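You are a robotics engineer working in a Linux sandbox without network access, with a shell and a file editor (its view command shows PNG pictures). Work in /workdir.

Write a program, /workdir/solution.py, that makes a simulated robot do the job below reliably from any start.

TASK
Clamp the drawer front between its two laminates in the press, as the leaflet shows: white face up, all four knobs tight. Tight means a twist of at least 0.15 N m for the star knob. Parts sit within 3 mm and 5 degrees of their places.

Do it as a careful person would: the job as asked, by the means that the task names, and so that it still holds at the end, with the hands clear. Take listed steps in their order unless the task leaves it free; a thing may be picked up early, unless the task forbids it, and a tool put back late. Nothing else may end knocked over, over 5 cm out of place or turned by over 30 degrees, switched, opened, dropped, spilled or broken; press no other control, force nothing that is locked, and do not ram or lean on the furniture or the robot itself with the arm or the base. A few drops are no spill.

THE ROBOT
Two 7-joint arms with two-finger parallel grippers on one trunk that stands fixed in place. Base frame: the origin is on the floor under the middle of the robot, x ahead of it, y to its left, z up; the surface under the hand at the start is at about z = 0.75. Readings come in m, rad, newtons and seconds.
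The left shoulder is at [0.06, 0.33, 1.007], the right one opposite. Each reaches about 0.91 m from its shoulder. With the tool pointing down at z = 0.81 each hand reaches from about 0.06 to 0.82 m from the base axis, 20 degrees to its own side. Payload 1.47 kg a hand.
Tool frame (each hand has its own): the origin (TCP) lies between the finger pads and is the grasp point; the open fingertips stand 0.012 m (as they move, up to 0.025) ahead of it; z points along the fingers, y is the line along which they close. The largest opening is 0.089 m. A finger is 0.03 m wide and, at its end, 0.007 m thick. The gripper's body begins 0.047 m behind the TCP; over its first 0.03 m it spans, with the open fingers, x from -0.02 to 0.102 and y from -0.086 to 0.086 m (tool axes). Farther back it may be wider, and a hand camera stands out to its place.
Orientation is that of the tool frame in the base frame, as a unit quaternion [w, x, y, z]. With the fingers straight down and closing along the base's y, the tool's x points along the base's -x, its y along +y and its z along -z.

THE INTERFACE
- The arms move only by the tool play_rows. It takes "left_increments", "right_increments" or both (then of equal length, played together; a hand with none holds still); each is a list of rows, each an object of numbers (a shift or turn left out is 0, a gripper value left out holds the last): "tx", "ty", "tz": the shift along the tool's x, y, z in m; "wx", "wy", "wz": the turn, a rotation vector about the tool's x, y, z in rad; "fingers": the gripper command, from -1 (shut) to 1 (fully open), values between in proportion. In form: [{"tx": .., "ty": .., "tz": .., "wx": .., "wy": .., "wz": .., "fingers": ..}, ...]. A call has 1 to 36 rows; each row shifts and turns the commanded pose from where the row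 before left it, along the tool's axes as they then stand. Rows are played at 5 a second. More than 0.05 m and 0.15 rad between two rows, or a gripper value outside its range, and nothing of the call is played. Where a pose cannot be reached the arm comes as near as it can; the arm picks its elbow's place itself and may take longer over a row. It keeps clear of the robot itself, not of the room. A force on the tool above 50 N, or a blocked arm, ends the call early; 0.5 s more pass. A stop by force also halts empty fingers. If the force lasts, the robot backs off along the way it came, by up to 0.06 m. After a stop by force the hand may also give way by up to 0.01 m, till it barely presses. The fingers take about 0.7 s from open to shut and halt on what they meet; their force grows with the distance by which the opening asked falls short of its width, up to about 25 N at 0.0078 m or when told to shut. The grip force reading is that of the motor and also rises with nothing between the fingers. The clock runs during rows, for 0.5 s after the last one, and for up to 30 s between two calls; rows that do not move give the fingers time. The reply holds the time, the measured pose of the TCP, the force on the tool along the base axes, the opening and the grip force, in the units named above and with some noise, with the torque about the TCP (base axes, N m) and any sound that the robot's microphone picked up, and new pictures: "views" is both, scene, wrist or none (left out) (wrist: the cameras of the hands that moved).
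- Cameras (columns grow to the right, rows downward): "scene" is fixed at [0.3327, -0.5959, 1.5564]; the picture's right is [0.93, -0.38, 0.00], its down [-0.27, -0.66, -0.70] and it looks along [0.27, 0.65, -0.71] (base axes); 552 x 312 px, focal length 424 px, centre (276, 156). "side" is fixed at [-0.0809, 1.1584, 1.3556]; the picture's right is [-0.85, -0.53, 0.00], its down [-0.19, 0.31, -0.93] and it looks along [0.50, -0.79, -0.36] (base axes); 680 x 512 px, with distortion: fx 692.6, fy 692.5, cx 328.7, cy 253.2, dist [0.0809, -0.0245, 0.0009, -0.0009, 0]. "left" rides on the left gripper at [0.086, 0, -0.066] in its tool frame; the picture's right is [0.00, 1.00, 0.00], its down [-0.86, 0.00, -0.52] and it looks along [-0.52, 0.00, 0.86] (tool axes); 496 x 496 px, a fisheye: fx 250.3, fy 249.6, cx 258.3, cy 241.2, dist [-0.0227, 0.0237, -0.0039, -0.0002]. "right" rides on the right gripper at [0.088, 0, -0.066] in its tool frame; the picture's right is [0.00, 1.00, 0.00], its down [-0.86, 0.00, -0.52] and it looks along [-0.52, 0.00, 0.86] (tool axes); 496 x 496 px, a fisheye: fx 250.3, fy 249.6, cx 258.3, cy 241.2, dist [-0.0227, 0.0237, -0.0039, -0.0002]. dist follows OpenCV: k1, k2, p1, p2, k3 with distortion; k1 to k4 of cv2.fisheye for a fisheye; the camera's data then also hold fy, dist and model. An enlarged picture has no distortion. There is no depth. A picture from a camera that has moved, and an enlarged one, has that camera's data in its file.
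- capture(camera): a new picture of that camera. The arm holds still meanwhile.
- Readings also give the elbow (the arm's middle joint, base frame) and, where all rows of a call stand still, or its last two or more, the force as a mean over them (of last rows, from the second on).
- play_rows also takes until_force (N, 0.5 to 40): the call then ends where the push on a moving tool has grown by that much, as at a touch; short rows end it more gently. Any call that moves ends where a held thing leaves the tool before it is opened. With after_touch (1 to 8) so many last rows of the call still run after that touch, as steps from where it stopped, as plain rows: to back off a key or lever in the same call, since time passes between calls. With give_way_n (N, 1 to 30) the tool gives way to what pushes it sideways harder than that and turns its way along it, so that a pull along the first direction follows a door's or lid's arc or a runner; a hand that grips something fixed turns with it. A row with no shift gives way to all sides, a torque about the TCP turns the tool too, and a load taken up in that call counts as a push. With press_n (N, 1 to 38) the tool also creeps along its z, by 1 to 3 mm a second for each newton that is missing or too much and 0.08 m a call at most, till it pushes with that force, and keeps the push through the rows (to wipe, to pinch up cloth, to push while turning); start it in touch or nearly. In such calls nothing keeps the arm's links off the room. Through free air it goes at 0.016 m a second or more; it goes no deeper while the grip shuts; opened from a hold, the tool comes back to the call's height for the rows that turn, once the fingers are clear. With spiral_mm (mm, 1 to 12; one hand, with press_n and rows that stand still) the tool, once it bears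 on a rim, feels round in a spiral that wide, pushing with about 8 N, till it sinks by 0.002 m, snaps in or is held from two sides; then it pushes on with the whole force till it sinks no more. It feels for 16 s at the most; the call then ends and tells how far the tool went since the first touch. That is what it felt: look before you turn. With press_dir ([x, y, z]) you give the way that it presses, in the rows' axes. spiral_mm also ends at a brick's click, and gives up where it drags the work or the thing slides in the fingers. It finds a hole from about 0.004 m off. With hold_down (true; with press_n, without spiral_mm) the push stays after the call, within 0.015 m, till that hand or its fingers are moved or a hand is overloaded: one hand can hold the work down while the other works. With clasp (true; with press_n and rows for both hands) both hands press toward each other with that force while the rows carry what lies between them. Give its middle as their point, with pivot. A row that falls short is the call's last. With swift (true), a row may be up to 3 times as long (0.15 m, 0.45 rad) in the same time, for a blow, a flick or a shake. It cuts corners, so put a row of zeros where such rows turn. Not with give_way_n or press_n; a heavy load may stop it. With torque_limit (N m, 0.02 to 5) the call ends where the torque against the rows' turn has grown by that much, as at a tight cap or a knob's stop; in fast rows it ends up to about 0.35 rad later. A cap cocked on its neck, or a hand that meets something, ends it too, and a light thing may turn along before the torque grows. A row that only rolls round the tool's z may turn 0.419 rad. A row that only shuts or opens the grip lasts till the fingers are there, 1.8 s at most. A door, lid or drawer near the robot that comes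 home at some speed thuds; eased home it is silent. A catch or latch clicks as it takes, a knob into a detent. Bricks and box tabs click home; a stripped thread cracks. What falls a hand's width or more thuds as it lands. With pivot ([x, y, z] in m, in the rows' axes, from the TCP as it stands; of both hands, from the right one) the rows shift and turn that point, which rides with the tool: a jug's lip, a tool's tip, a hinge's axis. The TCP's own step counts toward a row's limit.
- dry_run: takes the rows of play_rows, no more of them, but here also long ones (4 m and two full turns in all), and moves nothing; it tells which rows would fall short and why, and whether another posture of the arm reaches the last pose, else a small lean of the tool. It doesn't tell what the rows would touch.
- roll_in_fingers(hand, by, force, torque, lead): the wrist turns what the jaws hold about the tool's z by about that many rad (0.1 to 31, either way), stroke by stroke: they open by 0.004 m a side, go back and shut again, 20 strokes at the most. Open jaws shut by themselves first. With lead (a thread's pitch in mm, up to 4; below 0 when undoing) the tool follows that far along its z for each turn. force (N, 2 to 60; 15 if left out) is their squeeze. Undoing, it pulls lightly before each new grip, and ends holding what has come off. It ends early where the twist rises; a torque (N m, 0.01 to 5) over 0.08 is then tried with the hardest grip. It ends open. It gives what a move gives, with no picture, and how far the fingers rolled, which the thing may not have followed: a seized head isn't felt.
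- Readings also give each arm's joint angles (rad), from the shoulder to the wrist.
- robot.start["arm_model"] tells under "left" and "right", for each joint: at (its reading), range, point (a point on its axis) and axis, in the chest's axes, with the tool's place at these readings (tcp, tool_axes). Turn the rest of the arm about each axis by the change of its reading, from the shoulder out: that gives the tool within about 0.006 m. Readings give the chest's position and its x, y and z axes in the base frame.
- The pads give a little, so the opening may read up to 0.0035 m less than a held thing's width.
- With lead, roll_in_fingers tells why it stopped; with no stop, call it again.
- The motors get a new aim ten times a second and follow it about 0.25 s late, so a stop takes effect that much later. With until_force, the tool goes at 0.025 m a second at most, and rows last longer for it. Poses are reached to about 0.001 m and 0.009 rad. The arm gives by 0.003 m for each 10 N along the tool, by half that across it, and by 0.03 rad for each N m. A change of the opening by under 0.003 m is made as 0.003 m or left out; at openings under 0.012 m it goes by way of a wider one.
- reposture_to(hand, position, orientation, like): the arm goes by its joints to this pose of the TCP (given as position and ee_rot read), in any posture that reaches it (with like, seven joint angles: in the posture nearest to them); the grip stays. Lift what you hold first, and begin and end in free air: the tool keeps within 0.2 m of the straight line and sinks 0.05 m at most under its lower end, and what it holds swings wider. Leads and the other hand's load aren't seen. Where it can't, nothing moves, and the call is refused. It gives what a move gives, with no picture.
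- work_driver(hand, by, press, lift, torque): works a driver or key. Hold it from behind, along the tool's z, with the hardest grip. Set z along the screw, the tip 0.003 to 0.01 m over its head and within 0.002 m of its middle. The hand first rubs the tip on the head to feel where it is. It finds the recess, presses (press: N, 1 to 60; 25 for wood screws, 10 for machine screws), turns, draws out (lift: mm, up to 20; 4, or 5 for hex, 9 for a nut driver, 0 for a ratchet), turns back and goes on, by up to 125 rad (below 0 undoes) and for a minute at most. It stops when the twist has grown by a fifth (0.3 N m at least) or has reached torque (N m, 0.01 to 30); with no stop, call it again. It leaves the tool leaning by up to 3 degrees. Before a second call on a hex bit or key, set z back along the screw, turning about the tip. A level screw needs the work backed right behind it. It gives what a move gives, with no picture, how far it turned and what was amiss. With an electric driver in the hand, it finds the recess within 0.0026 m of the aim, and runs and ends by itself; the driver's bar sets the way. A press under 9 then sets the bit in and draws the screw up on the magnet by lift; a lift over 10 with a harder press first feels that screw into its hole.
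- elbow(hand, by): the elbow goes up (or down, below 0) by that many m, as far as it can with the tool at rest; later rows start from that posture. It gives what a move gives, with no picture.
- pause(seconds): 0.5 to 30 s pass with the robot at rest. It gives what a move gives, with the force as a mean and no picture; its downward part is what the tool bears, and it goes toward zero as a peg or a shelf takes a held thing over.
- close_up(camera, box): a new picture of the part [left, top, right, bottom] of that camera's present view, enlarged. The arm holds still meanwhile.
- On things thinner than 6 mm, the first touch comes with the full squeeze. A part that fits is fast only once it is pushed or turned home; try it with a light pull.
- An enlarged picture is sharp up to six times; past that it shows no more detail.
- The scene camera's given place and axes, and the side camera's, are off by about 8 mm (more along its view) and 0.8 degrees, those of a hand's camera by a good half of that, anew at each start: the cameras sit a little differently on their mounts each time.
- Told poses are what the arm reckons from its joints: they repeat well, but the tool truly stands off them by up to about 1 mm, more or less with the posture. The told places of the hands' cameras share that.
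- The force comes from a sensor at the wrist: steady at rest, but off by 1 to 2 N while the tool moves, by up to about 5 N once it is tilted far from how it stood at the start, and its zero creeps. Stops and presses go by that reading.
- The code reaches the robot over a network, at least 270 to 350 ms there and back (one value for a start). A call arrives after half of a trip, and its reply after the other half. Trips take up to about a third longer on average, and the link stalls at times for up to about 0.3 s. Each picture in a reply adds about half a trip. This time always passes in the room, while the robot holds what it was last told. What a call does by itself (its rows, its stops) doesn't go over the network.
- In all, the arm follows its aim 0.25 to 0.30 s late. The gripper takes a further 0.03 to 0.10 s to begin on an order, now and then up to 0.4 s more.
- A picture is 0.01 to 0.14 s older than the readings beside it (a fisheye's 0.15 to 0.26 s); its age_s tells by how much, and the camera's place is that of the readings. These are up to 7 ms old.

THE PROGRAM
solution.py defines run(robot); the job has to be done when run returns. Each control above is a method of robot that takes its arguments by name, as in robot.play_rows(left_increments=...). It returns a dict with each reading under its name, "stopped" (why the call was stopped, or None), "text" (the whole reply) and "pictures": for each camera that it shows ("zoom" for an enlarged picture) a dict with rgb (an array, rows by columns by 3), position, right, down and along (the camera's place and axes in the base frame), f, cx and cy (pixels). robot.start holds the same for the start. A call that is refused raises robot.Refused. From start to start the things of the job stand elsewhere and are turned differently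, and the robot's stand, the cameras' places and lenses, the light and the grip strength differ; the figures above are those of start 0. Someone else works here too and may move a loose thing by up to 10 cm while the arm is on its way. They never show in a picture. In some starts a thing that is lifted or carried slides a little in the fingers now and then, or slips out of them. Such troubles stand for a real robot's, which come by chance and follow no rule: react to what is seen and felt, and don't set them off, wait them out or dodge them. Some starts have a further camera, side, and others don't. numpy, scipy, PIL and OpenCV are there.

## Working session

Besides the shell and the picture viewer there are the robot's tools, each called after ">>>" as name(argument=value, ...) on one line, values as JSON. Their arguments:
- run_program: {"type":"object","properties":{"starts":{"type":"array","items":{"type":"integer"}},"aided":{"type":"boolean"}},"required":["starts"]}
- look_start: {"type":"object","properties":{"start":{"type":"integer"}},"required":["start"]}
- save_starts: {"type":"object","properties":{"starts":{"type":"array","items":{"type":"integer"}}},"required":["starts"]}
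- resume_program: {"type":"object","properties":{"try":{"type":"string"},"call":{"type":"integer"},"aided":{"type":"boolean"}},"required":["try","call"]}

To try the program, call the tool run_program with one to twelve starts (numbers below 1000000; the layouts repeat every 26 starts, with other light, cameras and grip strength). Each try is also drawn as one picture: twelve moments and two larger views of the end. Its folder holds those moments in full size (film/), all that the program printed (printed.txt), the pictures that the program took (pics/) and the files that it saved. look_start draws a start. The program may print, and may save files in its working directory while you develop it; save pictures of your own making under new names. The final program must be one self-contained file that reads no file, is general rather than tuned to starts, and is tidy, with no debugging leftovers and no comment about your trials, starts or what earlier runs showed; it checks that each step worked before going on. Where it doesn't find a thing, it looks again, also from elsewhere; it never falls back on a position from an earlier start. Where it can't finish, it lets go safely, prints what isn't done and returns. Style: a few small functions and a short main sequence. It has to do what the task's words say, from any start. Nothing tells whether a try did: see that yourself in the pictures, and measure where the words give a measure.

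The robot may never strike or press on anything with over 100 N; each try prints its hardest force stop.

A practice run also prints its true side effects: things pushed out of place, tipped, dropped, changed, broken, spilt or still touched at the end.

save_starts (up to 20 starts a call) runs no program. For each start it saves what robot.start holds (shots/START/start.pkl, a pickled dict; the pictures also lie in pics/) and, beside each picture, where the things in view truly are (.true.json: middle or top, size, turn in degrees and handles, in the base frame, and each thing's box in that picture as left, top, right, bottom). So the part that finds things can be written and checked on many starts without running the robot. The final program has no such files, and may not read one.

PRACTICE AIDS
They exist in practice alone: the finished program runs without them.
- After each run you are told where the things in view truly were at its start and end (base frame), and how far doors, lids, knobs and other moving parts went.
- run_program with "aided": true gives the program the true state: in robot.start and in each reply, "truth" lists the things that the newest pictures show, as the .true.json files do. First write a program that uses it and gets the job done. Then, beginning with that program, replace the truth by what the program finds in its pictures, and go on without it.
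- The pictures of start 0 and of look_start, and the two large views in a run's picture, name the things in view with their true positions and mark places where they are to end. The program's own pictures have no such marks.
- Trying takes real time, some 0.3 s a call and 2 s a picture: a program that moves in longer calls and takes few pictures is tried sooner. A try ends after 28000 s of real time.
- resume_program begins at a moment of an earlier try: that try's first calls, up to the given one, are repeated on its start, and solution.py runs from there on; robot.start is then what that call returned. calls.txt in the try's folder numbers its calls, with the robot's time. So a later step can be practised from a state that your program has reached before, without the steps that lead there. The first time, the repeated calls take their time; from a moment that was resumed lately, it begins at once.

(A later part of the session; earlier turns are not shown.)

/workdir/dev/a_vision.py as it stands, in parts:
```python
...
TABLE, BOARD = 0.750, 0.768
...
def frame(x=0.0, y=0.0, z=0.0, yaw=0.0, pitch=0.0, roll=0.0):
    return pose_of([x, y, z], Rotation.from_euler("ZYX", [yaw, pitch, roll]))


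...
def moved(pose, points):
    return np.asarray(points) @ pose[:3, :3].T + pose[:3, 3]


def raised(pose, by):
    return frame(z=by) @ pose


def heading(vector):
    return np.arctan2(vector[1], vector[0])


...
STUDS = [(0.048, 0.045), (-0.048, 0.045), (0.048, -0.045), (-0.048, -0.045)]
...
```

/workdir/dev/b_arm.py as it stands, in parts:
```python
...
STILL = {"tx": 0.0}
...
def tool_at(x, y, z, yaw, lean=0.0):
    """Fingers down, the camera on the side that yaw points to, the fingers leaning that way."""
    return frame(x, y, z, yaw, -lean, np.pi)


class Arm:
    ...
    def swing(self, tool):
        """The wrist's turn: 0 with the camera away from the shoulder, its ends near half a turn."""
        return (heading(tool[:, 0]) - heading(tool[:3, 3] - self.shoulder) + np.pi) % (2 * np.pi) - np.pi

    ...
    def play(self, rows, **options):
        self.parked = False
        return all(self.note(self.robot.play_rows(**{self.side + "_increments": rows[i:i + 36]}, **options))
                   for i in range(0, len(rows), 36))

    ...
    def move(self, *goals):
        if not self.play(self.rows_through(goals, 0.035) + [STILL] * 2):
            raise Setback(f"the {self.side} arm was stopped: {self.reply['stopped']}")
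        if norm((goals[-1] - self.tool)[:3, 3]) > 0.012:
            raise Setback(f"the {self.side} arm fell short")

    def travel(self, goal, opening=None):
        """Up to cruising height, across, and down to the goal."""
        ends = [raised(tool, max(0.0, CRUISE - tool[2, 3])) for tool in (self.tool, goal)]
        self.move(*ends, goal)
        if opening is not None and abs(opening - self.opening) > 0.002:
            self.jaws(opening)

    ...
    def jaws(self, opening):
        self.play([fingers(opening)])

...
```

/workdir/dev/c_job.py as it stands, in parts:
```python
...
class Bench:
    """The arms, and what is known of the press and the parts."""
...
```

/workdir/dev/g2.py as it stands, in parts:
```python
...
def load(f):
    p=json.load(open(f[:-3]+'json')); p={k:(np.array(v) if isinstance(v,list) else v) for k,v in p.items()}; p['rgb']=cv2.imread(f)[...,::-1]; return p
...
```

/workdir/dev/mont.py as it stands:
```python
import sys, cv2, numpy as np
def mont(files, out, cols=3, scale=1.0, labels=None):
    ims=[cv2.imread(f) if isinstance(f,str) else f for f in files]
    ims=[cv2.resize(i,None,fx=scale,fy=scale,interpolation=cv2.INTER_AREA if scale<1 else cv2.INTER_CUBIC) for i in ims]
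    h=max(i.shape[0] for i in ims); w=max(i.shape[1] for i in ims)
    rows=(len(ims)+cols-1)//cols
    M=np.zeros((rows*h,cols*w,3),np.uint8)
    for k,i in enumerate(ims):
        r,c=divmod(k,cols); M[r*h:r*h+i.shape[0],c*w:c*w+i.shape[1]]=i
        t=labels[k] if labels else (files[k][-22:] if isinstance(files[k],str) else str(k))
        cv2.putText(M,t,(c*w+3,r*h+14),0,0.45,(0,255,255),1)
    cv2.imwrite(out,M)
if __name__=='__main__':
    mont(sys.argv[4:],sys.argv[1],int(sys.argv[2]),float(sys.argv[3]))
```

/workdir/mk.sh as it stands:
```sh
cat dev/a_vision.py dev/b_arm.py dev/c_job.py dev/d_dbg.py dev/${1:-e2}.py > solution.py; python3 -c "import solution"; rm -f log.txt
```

>>> resume_program(try="014_start13", call=316)

```text
start 13: the program ran to its end; ended at 999 s after 149 calls; force stops 0; side effects: none; picture: runs/015_start13/film.png
truly, at the start (base frame, m): brown backing laminate middle [0.605, 0.275, 0.779], turned 0.0 degrees; plywood drawer front middle [0.605, 0.361, 0.785], turned 0.0 degrees; white face laminate middle [0.605, 0.447, 0.779], turned 0.0 degrees; red pressing block middle [0.605, -0.045, 0.787], turned 0.0 degrees; clamping bar middle [0.605, -0.117, 0.777], turned 0.0 degrees; clamping bar middle [0.605, -0.171, 0.777], turned 0.0 degrees; steel spacer middle [0.434, -0.267, 0.755], turned 7.0 degrees; steel spacer middle [0.736, -0.245, 0.773], turned 30.0 degrees; steel spacer middle [0.749, -0.178, 0.773], turned -64.0 degrees; steel spacer middle [0.676, -0.286, 0.755], turned -20.0 degrees; star knob middle [0.725, 0.22, 0.779], turned -90.0 degrees; star knob middle [0.725, 0.15, 0.779], turned -90.0 degrees; star knob middle [0.725, 0.08, 0.779], turned -90.0 degrees; star knob middle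 [0.725, 0.01, 0.779], turned -90.0 degrees; laminate press middle [0.595, 0.115, 0.823], turned -90.0 degrees; laminate chip middle [0.39, -0.165, 0.751], turned -30.0 degrees
truly, at the end (base frame, m): brown backing laminate middle [0.595, 0.116, 0.8], turned -90.0 degrees; plywood drawer front middle [0.594, 0.115, 0.808], turned -90.0 degrees; white face laminate middle [0.595, 0.115, 0.816], turned -90.0 degrees; red pressing block middle [0.595, 0.115, 0.826], turned -90.0 degrees; clamping bar middle [0.595, 0.16, 0.846], turned 0.0 degrees; clamping bar middle [0.594, 0.071, 0.847], turned 0.0 degrees; steel spacer middle [0.546, 0.07, 0.856], turned 22.0 degrees; steel spacer middle [0.547, 0.16, 0.864], turned 66.0 degrees; steel spacer middle [0.643, 0.16, 0.857], turned -32.0 degrees; steel spacer middle [0.642, 0.07, 0.867], turned 91.0 degrees; star knob middle [0.642, 0.07, 0.883], turned -43.0 degrees; star knob middle [0.547, 0.07, 0.873], turned -16.0 degrees; star knob middle [0.547, 0.16, 0.881], turned -120.0 degrees; star knob middle [0.643, 0.16, 0.873], turned 134.0 degrees; laminate press middle [0.595, 0.115, 0.823], turned -90.0 degrees; press kit board middle [0.72, 0.115, 0.764], turned -90.0 degrees
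truly, parts that move: grinder pad turns from 0 (shut) to 360 (open) degrees: 0 at the start, 0 to 0 on the way, 0 at the end
w 0.40 t835 
  step T 0.070 F [0.2, -0.1, -0.1] w 0.0375 z 0.8957 sw 0.30 t836 
  step T 0.060 F [0.0, -0.3, -0.2] w 0.0375 z 0.8957 sw 0.20 t838 
  step T 0.070 F [-0.1, -0.5, -0.2] w 0.0375 z 0.8957 sw 0.10 t840 
  open T -0.010 F [-0.1, -0.2, -0.2] w 0.0501 z 0.8957 sw 0.10 t843 
0 0 T -0.010 F [0.9, 0.6, 0.0] w 0.0381 z 0.9026 sw 2.60 t856  | T 0.010 F [-1.5, 2.3, 0.3] w 0.0381 z 0.9015 sw -2.61 t860 
0 1 T 0.020 F [-2.0, -2.4, 0.1] w 0.0381 z 0.9007 sw 2.59 t872  | T 0.010 F [-2.5, -1.7, -0.2] w 0.0381 z 0.8994 sw -2.61 t875 
0 2 T 0.000 F [-0.2, -0.7, -0.1] w 0.0375 z 0.8998 sw 2.60 t884  | T -0.030 F [0.6, -0.8, -0.1] w 0.0375 z 0.8989 sw -2.60 t888 
0 3 T 0.010 F [0.0, -0.6, -0.3] w 0.0375 z 0.8986 sw 2.60 t901  | T -0.030 F [0.2, -0.2, 0.1] w 0.0375 z 0.8975 sw -2.60 t905 
0 4 T -0.030 F [0.2, -0.1, 0.2] w 0.0372 z 0.8977 sw 2.59 t914  | T 0.000 F [0.5, 2.5, -0.1] w 0.0372 z 0.8967 sw -2.61 t918 
0 5 T -0.020 F [-0.2, -0.5, 0.1] w 0.0369 z 0.8976 sw 2.60 t926  | T 0.010 F [-3.0, -1.5, 0.2] w 0.0369 z 0.8966 sw -2.61 t930 
0 6 T -0.010 F [-0.2, -0.4, 0.1] w 0.0369 z 0.8953 sw 2.60 t941  | T 0.030 F [2.6, 0.2, 0.0] w 0.0369 z 0.8941 sw -2.60 t945 
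0 7 T -0.010 F [0.8, -0.8, 0.0] w 0.0369 z 0.8961 sw 2.60 t956  | T -0.070 F [0.0, 0.2, 0.0] w 0.0369 z 0.8955 sw -0.31 t959 stopped in row 9 (left hand): the torque grew by the amount 
  rest T -0.030 F [-0.1, 0.0, 0.0] w 0.0369 z 0.8955 sw -0.31 t961 
  open T -0.020 F [-0.1, 0.0, -0.1] w 0.0501 z 0.8955 sw -0.31 t964 
  shut T -0.010 F [0.0, -0.3, -0.3] w 0.0381 z 0.8957 sw 1.50 t971 
  step T 0.020 F [0.2, -0.4, 0.1] w 0.0381 z 0.8956 sw 1.40 t972 
  step T 0.010 F [0.4, -0.1, -0.1] w 0.0381 z 0.8956 sw 1.30 t974 
  step T 0.010 F [-0.3, -0.6, 0.0] w 0.0381 z 0.8956 sw 1.20 t976 
  step T 0.010 F [0.2, 0.0, -0.2] w 0.0381 z 0.8956 sw 1.10 t978 
  step T 0.010 F [0.0, -0.2, 0.0] w 0.0381 z 0.8956 sw 1.00 t980 
  step T -0.010 F [0.3, -0.3, -0.6] w 0.0381 z 0.8955 sw 0.90 t982 
  step T 0.020 F [0.1, 0.0, -0.1] w 0.0381 z 0.8955 sw 0.80 t984 
  step T 0.010 F [-0.1, -0.2, -0.3] w 0.0381 z 0.8955 sw 0.70 t986 
  step T 0.020 F [0.2, -0.6, -0.3] w 0.0381 z 0.8955 sw 0.61 t988 
  step T 0.030 F [-0.1, 0.1, -0.1] w 0.0381 z 0.8955 sw 0.50 t989 
  step T 0.220 F [1.8, -0.9, -0.1] w 0.0375 z 0.8955 sw 0.41 t991 
  step T 0.260 F [-0.3, 0.1, 0.2] w 0.0369 z 0.8955 sw 0.31 t993 
  step T 0.480 F [2.4, -0.8, -0.2] w 0.0372 z 0.8954 sw 0.22 t995 
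  open T -0.020 F [0.1, -0.3, -0.3] w 0.0504 z 0.8955 sw 0.20 t998
```

```bash
cd /workdir && head -28 runs/015_start13/printed.txt | cut -c1-200; ls runs/015_start13 | head -20
```

```text
file ok
3 0 T -0.010 F [-0.3, -0.3, -0.2] w 0.0369 z 0.9021 sw 2.60 t692  | T 0.020 F [-0.2, -0.5, -0.4] w 0.0369 z 0.9010 sw -2.60 t696 
3 1 T 0.000 F [0.4, 0.0, -0.3] w 0.0369 z 0.9006 sw 2.60 t707  | T -0.020 F [1.2, -1.2, -0.3] w 0.0369 z 0.8999 sw -2.60 t712 
3 2 T 0.000 F [-2.2, -0.3, -0.3] w 0.0372 z 0.8990 sw 2.60 t721  | T 0.010 F [-2.6, -1.1, -0.2] w 0.0372 z 0.8977 sw -2.61 t724 
3 3 T 0.010 F [0.2, -0.3, 0.1] w 0.0372 z 0.8988 sw 2.60 t733  | T 0.010 F [1.0, 1.9, -0.4] w 0.0372 z 0.8978 sw -2.61 t736 
3 4 T -0.020 F [-0.1, -0.2, -0.3] w 0.0375 z 0.8986 sw 2.60 t745  | T -0.020 F [0.2, -0.9, -0.2] w 0.0375 z 0.8975 sw -2.60 t750 
3 5 T -0.010 F [0.2, -0.6, -0.2] w 0.0375 z 0.8974 sw 2.60 t760  | T -0.030 F [-0.1, 0.2, -0.3] w 0.0375 z 0.8963 sw -2.60 t765 
3 6 T -0.010 F [-0.3, -0.4, 0.0] w 0.0375 z 0.8968 sw 2.60 t775  | T -0.030 F [0.0, 0.1, -0.1] w 0.0375 z 0.8956 sw -2.60 t780 
3 7 T 0.000 F [1.1, 0.2, -0.1] w 0.0381 z 0.8960 sw 2.61 t790  | T 0.010 F [0.1, 0.5, -0.1] w 0.0381 z 0.8949 sw -2.60 t794 
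3 8 T -0.020 F [0.0, -0.3, -0.4] w 0.0381 z 0.8958 sw 2.60 t803  | T -0.050 F [0.5, -0.5, 0.2] w 0.0381 z 0.8957 sw 2.14 t804 stopped in row 4 (left hand): the torque grew by the amount 
  rest T -0.010 F [0.2, -0.4, 0.3] w 0.0381 z 0.8957 sw 2.14 t806 
  open T 0.000 F [0.0, -0.2, 0.1] w 0.0501 z 0.8957 sw 2.14 t808 
  shut T -0.030 F [0.1, -0.3, 0.1] w 0.0375 z 0.8960 sw 1.50 t814 
  step T 0.030 F [0.0, -0.3, -0.3] w 0.0375 z 0.8960 sw 1.40 t816 
  step T 0.040 F [0.1, -0.3, -0.2] w 0.0375 z 0.8959 sw 1.31 t818 
  step T 0.020 F [-0.1, -0.4, 0.0] w 0.0375 z 0.8959 sw 1.20 t820 
  step T 0.030 F [0.2, -0.2, -0.1] w 0.0375 z 0.8959 sw 1.10 t822 
  step T 0.050 F [0.0, -0.3, 0.1] w 0.0375 z 0.8959 sw 1.00 t824 
  step T 0.060 F [0.0, -0.3, -0.3] w 0.0375 z 0.8959 sw 0.90 t825 
  step T 0.060 F [0.4, -0.3, -0.2] w 0.0375 z 0.8958 sw 0.80 t827 
  step T 0.070 F [-0.3, -0.4, 0.0] w 0.0375 z 0.8958 sw 0.70 t829 
  step T 0.050 F [0.1, -0.3, -0.3] w 0.0375 z 0.8958 sw 0.60 t831 
  step T 0.060 F [-0.2, -0.3, 0.0] w 0.0375 z 0.8958 sw 0.50 t833 
  step T 0.060 F [0.0, -0.5, -0.2] w 0.0375 z 0.8958 sw 0.40 t835 
  step T 0.070 F [0.2, -0.1, -0.1] w 0.0375 z 0.8957 sw 0.30 t836 
  step T 0.060 F [0.0, -0.3, -0.2] w 0.0375 z 0.8957 sw 0.20 t838 
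  step T 0.070 F [-0.1, -0.5, -0.2] w 0.0375 z 0.8957 sw 0.10 t840 
  open T -0.010 F [-0.1, -0.2, -0.2] w 0.0501 z 0.8957 sw 0.10 t843 
calls.txt
film
film.png
log.txt
pics
printed.txt
solution.py
```

```bash
cd /workdir && cat runs/015_start13/log.txt | grep '!!' | cut -c1-200; cat > dev/e4.py <<'E'
def run(robot):
    st=robot.start; st['pictures']=_pk.load(open('/workdir/shots/13/start.pkl','rb'))['pictures']
    bench=Bench(robot); arm=bench.arms[0]
    P=frame(0.5946,0.1148,BOARD)
    def tq(): return 'T %.2f w %.4f sw %.2f t%.0f %s'%(arm.reply['left_ft_torque'][2],arm.opening,arm.swing(arm.tool),arm.reply['t'],(arm.reply['stopped'] or '')[:20])
    def at(k,z,sw=2.6):
        c=moved(P,[*STUDS[k],0]); out=heading(c-arm.shoulder)
        return tool_at(*c[:2],z+0.008+0.024,out+sw)
    def strokes(k,z,n,lim):
        arm.travel(at(k,z+0.035),0.050); tot=0
        for i in range(n):
            arm.move(at(k,z-0.001*i)); arm.jaws(0.029)
            ok=arm.play([{'tz':0.0006}]+[{'wz':0.4}]*13,torque_limit=lim); a=tq(); tot+=2.6-arm.swing(arm.tool)
            arm.jaws(0.050)
            if not ok: break
            if i<n-1: arm.play([{'wz':-0.4}]*13)
        print('knob',k,'turned %.1f'%tot,a)
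        arm.move(raised(arm.tool,0.04))
    for k in (0,3,1,2): strokes(k,0.870,5,0.1)
    for k in (0,3,1,2): strokes(k,0.8645,3,0.12)
    for k in (0,3,1,2,0,3):
        arm.travel(at(k,0.9,1.5),0.05); arm.move(at(k,0.864,1.5)); arm.jaws(0.029); o=[]
        for i in range(30):
            arm.play([{'wz':0.05}]*2+[STILL]*2); o.append(arm.reply['left_ft_torque'][2])
            if o[-1]>0.3: break
        print('slow',k,o,tq()); arm.jaws(0.05); arm.move(raised(arm.tool,0.04))
    k=2
    arm.travel(at(k,0.9,1.5),0.05); arm.move(at(k,0.864,1.5)); arm.jaws(0.0); o=[]
    for i in range(16):
        arm.play([{'wz':0.05}]*2+[STILL]*2); o.append(arm.reply['left_ft_torque'][2])
    print('max',k,o,tq()); arm.jaws(0.05); arm.move(raised(arm.tool,0.04))
E
sh mk.sh e4
```

```text
   !! t683 left (0.5402 0.0740 0.9567 y-29.9 p0.1 r-179.8) 0.0489 {'5.01 times; it has an f, cx and cy of its own': ''} None
   !! t683 right (0.3816 -0.4995 1.0408 y-17.1 p0.0 r-179.9) 0.0327 {'5.01 times; it has an f, cx and cy of its own': ''} None
   !! t804 left (0.5464 0.0699 0.8957 y94.5 p0.0 r180.0) 0.0381 {} stopped in row 4 (left hand): the torque grew by the amount asked; the commanded pose is now the measured one
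   !! t959 left (0.6427 0.1597 0.8955 y-34.2 p-0.1 r-180.0) 0.0369 {} stopped in row 9 (left hand): the torque grew by the amount asked; the commanded pose is now the measured one
```

>>> resume_program(try="014_start13", call=316)

```text
start 13: the program ran to its end; ended at 1314 s after 292 calls; force stops 0; side effects: none; picture: runs/016_start13/film.png
truly, at the start (base frame, m): brown backing laminate middle [0.605, 0.275, 0.779], turned 0.0 degrees; plywood drawer front middle [0.605, 0.361, 0.785], turned 0.0 degrees; white face laminate middle [0.605, 0.447, 0.779], turned 0.0 degrees; red pressing block middle [0.605, -0.045, 0.787], turned 0.0 degrees; clamping bar middle [0.605, -0.117, 0.777], turned 0.0 degrees; clamping bar middle [0.605, -0.171, 0.777], turned 0.0 degrees; steel spacer middle [0.434, -0.267, 0.755], turned 7.0 degrees; steel spacer middle [0.736, -0.245, 0.773], turned 30.0 degrees; steel spacer middle [0.749, -0.178, 0.773], turned -64.0 degrees; steel spacer middle [0.676, -0.286, 0.755], turned -20.0 degrees; star knob middle [0.725, 0.22, 0.779], turned -90.0 degrees; star knob middle [0.725, 0.15, 0.779], turned -90.0 degrees; star knob middle [0.725, 0.08, 0.779], turned -90.0 degrees; star knob middle [0.725, 0.01, 0.779], turned -90.0 degrees; laminate press middle [0.595, 0.115, 0.823], turned -90.0 degrees; laminate chip middle [0.39, -0.165, 0.751], turned -30.0 degrees
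truly, at the end (base frame, m): brown backing laminate middle [0.595, 0.116, 0.8], turned -90.0 degrees; plywood drawer front middle [0.595, 0.114, 0.808], turned -90.0 degrees; red pressing block middle [0.595, 0.115, 0.826], turned -90.0 degrees; clamping bar middle [0.595, 0.159, 0.844], turned 0.0 degrees; clamping bar middle [0.595, 0.071, 0.844], turned 0.0 degrees; steel spacer middle [0.547, 0.07, 0.858], turned 22.0 degrees; steel spacer middle [0.547, 0.161, 0.858], turned 65.0 degrees; steel spacer middle [0.642, 0.16, 0.858], turned -32.0 degrees; steel spacer middle [0.642, 0.07, 0.858], turned 90.0 degrees; star knob middle [0.643, 0.07, 0.874], turned -129.0 degrees; star knob middle [0.547, 0.07, 0.874], turned -130.0 degrees; star knob middle [0.547, 0.16, 0.874], turned 151.0 degrees; star knob middle [0.643, 0.16, 0.874], turned 166.0 degrees; laminate press middle [0.595, 0.115, 0.823], turned -90.0 degrees; press kit board middle [0.72, 0.115, 0.764], turned -90.0 degrees; press leaflet middle [0.866, 0.115, 0.901], turned -90.0 degrees
knob 0 turned 26.0 T -0.03 w 0.0372 sw -2.61 t745 
knob 3 turned 26.0 T -0.01 w 0.0372 sw -2.61 t813 
knob 1 turned 26.0 T -0.04 w 0.0381 sw -2.61 t882 
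knob 2 turned 26.0 T -0.03 w 0.0372 sw -2.61 t951 
knob 0 turned 12.1 T -0.05 w 0.0369 sw 0.95 t994 stopped in row 6 (le
knob 3 turned 11.8 T -0.06 w 0.0381 sw 1.17 t1031 stopped in row 6 (le
knob 1 turned 10.9 T -0.08 w 0.0381 sw 2.06 t1065 stopped in row 4 (le
knob 2 turned 12.2 T -0.12 w 0.0375 sw 0.76 t1100 stopped in row 7 (le
slow 0 [0.14, 0.14, 0.19, 0.14, 0.14, 0.27, 0.15, 0.13, 0.15, 0.18, 0.08, 0.12, 0.18, 0.2, 0.2, 0.31] T 0.31 w 0.0372 sw -0.09 t1136 
slow 3 [0.1, 0.19, 0.22, 0.29, 0.28, 0.23, 0.13, 0.15, 0.17, 0.26, 0.39] T 0.39 w 0.0369 sw 0.41 t1165 
slow 1 [0.03, 0.02, 0.02, 0.03, 0.03, 0.01, 0.04, 0.03, 0.02, 0.03, 0.03, -0.03, 0.08, 0.1, 0.12, 0.17, 0.11, 0.1, 0.06, -0.01, 0.06, 0.17, 0.19, 0.16, 0.49] T 0.49 w 0.0369 sw -0.97 t1216 
slow 2 [0.02, 0.0, 0.03, 0.06, 0.05, 0.1, 0.13, 0.18, 0.13, 0.35] T 0.35 w 0.0369 sw 0.52 t1245 
slow 0 [0.2, 0.37] T 0.37 w 0.0369 sw 1.31 t1258 
slow 3 [0.23, 0.17, 0.26, 0.18, 0.51] T 0.51 w 0.0372 sw 1.02 t1275 
max 2 [0.38, 0.31, 0.16, 0.15, 0.52, 0.38, 0.34, 0.28, 0.11, 0.39, 0.34, 0.27, 0.29, 0.18, 0.27, 0.52] T 0.52 w 0.0372 sw -0.08 t1311
```

```bash
cd /workdir && grep -E "roll|twist" runs/008_start0/printed.txt | cut -c1-420 | tail -6; echo; grep -E "roll|twist" runs/009_start0/printed.txt | cut -c1-520; grep -h "knob" runs/008_start0/printed.txt | tail -8 | cut -c1-250;  grep -h "knob" runs/009_start0/printed.txt | tail -8 | cut -c1-250; python3 -c "
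import json;d=json.load(open('shots/0/pics/000_scene.true.json'));print({k:v for k,v in d.items() if k!='things'}); print([t for t in d['things'] if 'knob' in t['name']][:1])"
```

```text
left_force ... {'fingers rolled': 6.301, 'strokes': 3} [0.5472 0.0701 0.9096] 0.0568 [ 0.4 -0.2  0.5]
left_for ... {'fingers rolled': 16.755, 'strokes': 6} [0.5472 0.0708 0.9075] 0.0568 [ 0.4 -0.4  0.6]
left_forc ... {'fingers rolled': 15.01, 'strokes': 7} [0.5471 0.0701 0.9056] 0.0568 [ 0.2 -0.5  0.3]
left_forc ... {'fingers rolled': 0.192, 'strokes': 2} [0.5471 0.0702 0.9058] 0.056 [ 0.3 -0.3  0.4]
left_force ... {'fingers rolled': 0.017, 'strokes': 2} [0.5472 0.0702 0.906 ] 0.0552 [ 0.3 -0.6  0.3]

None | ['t: 322.9', 'fingers rolled: 17.453', 'strokes: 7'] [0.5477 0.0696 0.9009] 0.0564 [ 0.5 -0.4  0.4] 140.8266053199768
None | ['t: 384.5', 'fingers rolled: 16.232', 'strokes: 6'] [0.5474 0.0698 0.8974] 0.056 [ 0.2 -0.5 -0.2] 141.22616910934448
the twist at the wrist rose to the torque asked for | ['t: 441.6', 'fingers rolled: 9.495', 'strokes: 6', 'stopped: the twist at the wrist rose to the torque asked for'] [0.5472 0.0702 0.8963] 0.0552 [ 0.1 -0.5 -0.3] 142.26356101036072
   truth {'name': 'star knob', 'centre': [0.547, 0.07, 0.874], 'size': [0.038, 0.038, 0.022], 'yaw': -128.0, 'tilt': 0, 'foot_top_z': [0.863, 0.885]}
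   truth {'name': 'star knob', 'centre': [0.725, 0.15, 0.779], 'size': [0.038, 0.038, 0.022], 'yaw': -90.0, 'tilt': 0, 'foot_top_z': [0.768, 0.79]}
   truth {'name': 'star knob', 'centre': [0.725, 0.08, 0.779], 'size': [0.038, 0.038, 0.022], 'yaw': -90.0, 'tilt': 0, 'foot_top_z': [0.768, 0.79]}
   truth {'name': 'star knob', 'centre': [0.725, 0.01, 0.779], 'size': [0.038, 0.038, 0.022], 'yaw': -90.0, 'tilt': 0, 'foot_top_z': [0.768, 0.79]}
   truth {'name': 'star knob', 'centre': [0.547, 0.07, 0.874], 'size': [0.038, 0.038, 0.022], 'yaw': -129.0, 'tilt': 0, 'foot_top_z': [0.863, 0.885]}
   truth {'name': 'star knob', 'centre': [0.725, 0.15, 0.779], 'size': [0.038, 0.038, 0.022], 'yaw': -90.0, 'tilt': 0, 'foot_top_z': [0.768, 0.79]}
   truth {'name': 'star knob', 'centre': [0.725, 0.08, 0.779], 'size': [0.038, 0.038, 0.022], 'yaw': -90.0, 'tilt': 0, 'foot_top_z': [0.768, 0.79]}
   truth {'name': 'star knob', 'centre': [0.725, 0.01, 0.779], 'size': [0.038, 0.038, 0.022], 'yaw': -90.0, 'tilt': 0, 'foot_top_z': [0.768, 0.79]}
   truth {'name': 'star knob', 'centre': [0.546, 0.07, 0.875], 'size': [0.038, 0.038, 0.022], 'yaw': -175.0, 'tilt': 0, 'foot_top_z': [0.864, 0.886]}
   truth {'name': 'star knob', 'centre': [0.725, 0.15, 0.779], 'size': [0.038, 0.038, 0.022], 'yaw': -90.0, 'tilt': 0, 'foot_top_z': [0.768, 0.79]}
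   truth {'name': 'star knob', 'centre': [0.725, 0.08, 0.779], 'size': [0.038, 0.038, 0.022], 'yaw': -90.0, 'tilt': 0, 'foot_top_z': [0.768, 0.79]}
   truth {'name': 'star knob', 'centre': [0.725, 0.01, 0.779], 'size': [0.038, 0.038, 0.022], 'yaw': -90.0, 'tilt': 0, 'foot_top_z': [0.768, 0.79]}
   truth {'name': 'star knob', 'centre': [0.547, 0.07, 0.873], 'size': [0.038, 0.038, 0.022], 'yaw': -35.0, 'tilt': 0, 'foot_top_z': [0.862, 0.884]}
   truth {'name': 'star knob', 'centre': [0.725, 0.15, 0.779], 'size': [0.038, 0.038, 0.022], 'yaw': -90.0, 'tilt': 0, 'foot_top_z': [0.768, 0.79]}
   truth {'name': 'star knob', 'centre': [0.725, 0.08, 0.779], 'size': [0.038, 0.038, 0.022], 'yaw': -90.0, 'tilt': 0, 'foot_top_z': [0.768, 0.79]}
   truth {'name': 'star knob', 'centre': [0.725, 0.01, 0.779], 'size': [0.038, 0.038, 0.022], 'yaw': -90.0, 'tilt': 0, 'foot_top_z': [0.768, 0.79]}
{'time_s': 0.0}
[{'name': 'star knob', 'centre': [0.725, 0.22, 0.779], 'size': [0.038, 0.038, 0.022], 'yaw': -90.0, 'tilt': 0, 'foot_top_z': [0.768, 0.79], 'box': [288, 115, 301, 128]}]
```

```bash
cd /workdir && cat runs/008_start0/printed.txt | grep -v truth | cut -c1-170 | sed -n '1,24p'; ls runs/008_start0/pics | tail -3;  ls runs/009_start0/pics | tail -3; python3 dev/mont.py v/m1.png 2 1 $(ls runs/008_start0/pics/*.png | tail -1) $(ls runs/009_start0/pics/*.png | tail -1)
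```

```text
left go [0.45 0.35 0.95] err [0.  0.3 0.9] rot [-0.001 -0.001 -0.001] q7 -1.77 F [ 0.2 -0.5  0. ] w 0.0664  {}
right go [ 0.63  -0.114  0.92 ] err [ 0.1 -0.1 -0.3] rot [0.004 0.    0.   ] q7 -2.447 F [0.  0.  0.2] w 0.0448  {}
right go [ 0.63  -0.114  0.86 ] err [-0.1  0.4 -0.3] rot [0.004 0.    0.   ] q7 -2.414 F [-0.1  0.   0.3] w 0.0448  {}
right go [ 0.63  -0.114  0.797] err [ 0.  -0.6 -0.1] rot [0.004 0.002 0.   ] q7 -2.379 F [ 0.2  0.  -0.2] w 0.0448  {}
right grip 0.0 0.022 25.0 [ 0.6301 -0.1147  0.797 ] [-0.1  0.   0.2] {}
right go [ 0.63  -0.114  0.92 ] err [-0.4  0.1 -0.3] rot [0.004 0.    0.   ] q7 -2.454 F [ 0.   0.1 -0.1] w 0.022  {}
right go [0.595 0.07  0.92 ] err [  7.8 -41.8  -0.3] rot [-0.006 -0.004 -0.006] q7 -2.079 F [-0.1  0.5 -0.2] w 0.022  {'right hand out of reach, approached as far as the 
right go [0.595 0.07  0.911] err [  8.3 -42.5  -0.1] rot [-0.004 -0.004 -0.006] q7 -2.073 F [ 0.1  0.2 -0.1] w 0.022  {}
right go [0.595 0.07  0.863] err [  8.6 -42.4   1.4] rot [-0.006 -0.004 -0.006] q7 -2.051 F [0.  0.1 2.1] w 0.022  {}
right grip 0.034 0.034 0.1 [0.6037 0.0275 0.863 ] [-0.1 -0.1  0.2] {}
right go [0.595 0.07  0.93 ] err [  8.  -42.9  -5.3] rot [ 0.    -0.002 -0.006] q7 -2.086 F [0.5 0.6 0.1] w 0.034  {'right hand out of reach, approached as far as the arm
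right go [ 0.605 -0.169  0.92 ] err [ 10.1 -43.2  -5.3] rot [-0.004  0.004 -0.011] q7 -0.745 F [0.  0.1 0.3] w 0.04  {}
right go [ 0.605 -0.169  0.84 ] err [  9.9 -42.7  -5.5] rot [-0.     0.003 -0.011] q7 -0.709 F [0.2 0.  0.1] w 0.04  {}
right go [ 0.605  -0.169   0.7945] err [ 10.3 -42.8  -3. ] rot [-0.     0.003 -0.008] q7 -0.689 F [-1.6 -1.2  6. ] w 0.0408  {}
right grip 0.0 0.0 19.2 [ 0.6155 -0.2118  0.7918] [-1.8 -1.   7. ] {}
right go [ 0.605 -0.169  0.92 ] err [ 10.1 -42.6 -67.8] rot [-0.     0.003 -0.008] q7 -0.714 F [-0.2 -0.1 -0.3] w 0.0 stopped in row 3 (right hand): the held thing left t
right go [0.547 0.07  0.92 ] err [-1.4 -3.9  0.6] rot [0.    0.004 0.01 ] q7 -1.909 F [ 0.3 -0.2  0.1] w 0.0  {'right hand out of reach, approached as far as the arm can'
right go [0.547  0.07   0.9085] err [-1.9 -3.5  0.4] rot [-0.002  0.004  0.01 ] q7 -1.901 F [0.  0.  0.1] w 0.0  {}
right go [0.547  0.07   0.8785] err [-1.4 -3.7 23.4] rot [0.    0.004 0.012] q7 -1.897 F [-0.1  0.   0.7] w 0.0 stopped in row 6 (right hand): the force on the tool chang
right grip 0.034 0.034 0.0 [0.5455 0.0664 0.9018] [0.  0.1 0.2] {}
right go [0.547 0.07  0.93 ] err [ -0.8  -2.5 -15.6] rot [-0.002  0.002  0.012] q7 -1.899 F [0.  0.  0.1] w 0.034  {'right hand out of reach, approached as far as the arm
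right go [ 0.4  -0.3   0.98] err [ -5.1  -0.6 -17. ] rot [-0.004  0.     0.008] q7 -2.08 F [-0.2  0.1  0.2] w 0.034  {}
left go [0.695 0.22  0.92 ] err [0.5 0.5 0.8] rot [-0.002  0.004 -0.002] q7 -2.733 F [ 0.3 -0.6  0.4] w 0.0532  {}
left go [0.725 0.22  0.85 ] err [0.5 1.1 0.6] rot [-0.002  0.004 -0.002] q7 -2.742 F [ 0.4 -0.4  0.5] w 0.0532  {}
143_zoom.png
146_zoom.json
146_zoom.png
186_zoom.png
189_zoom.json
189_zoom.png
```

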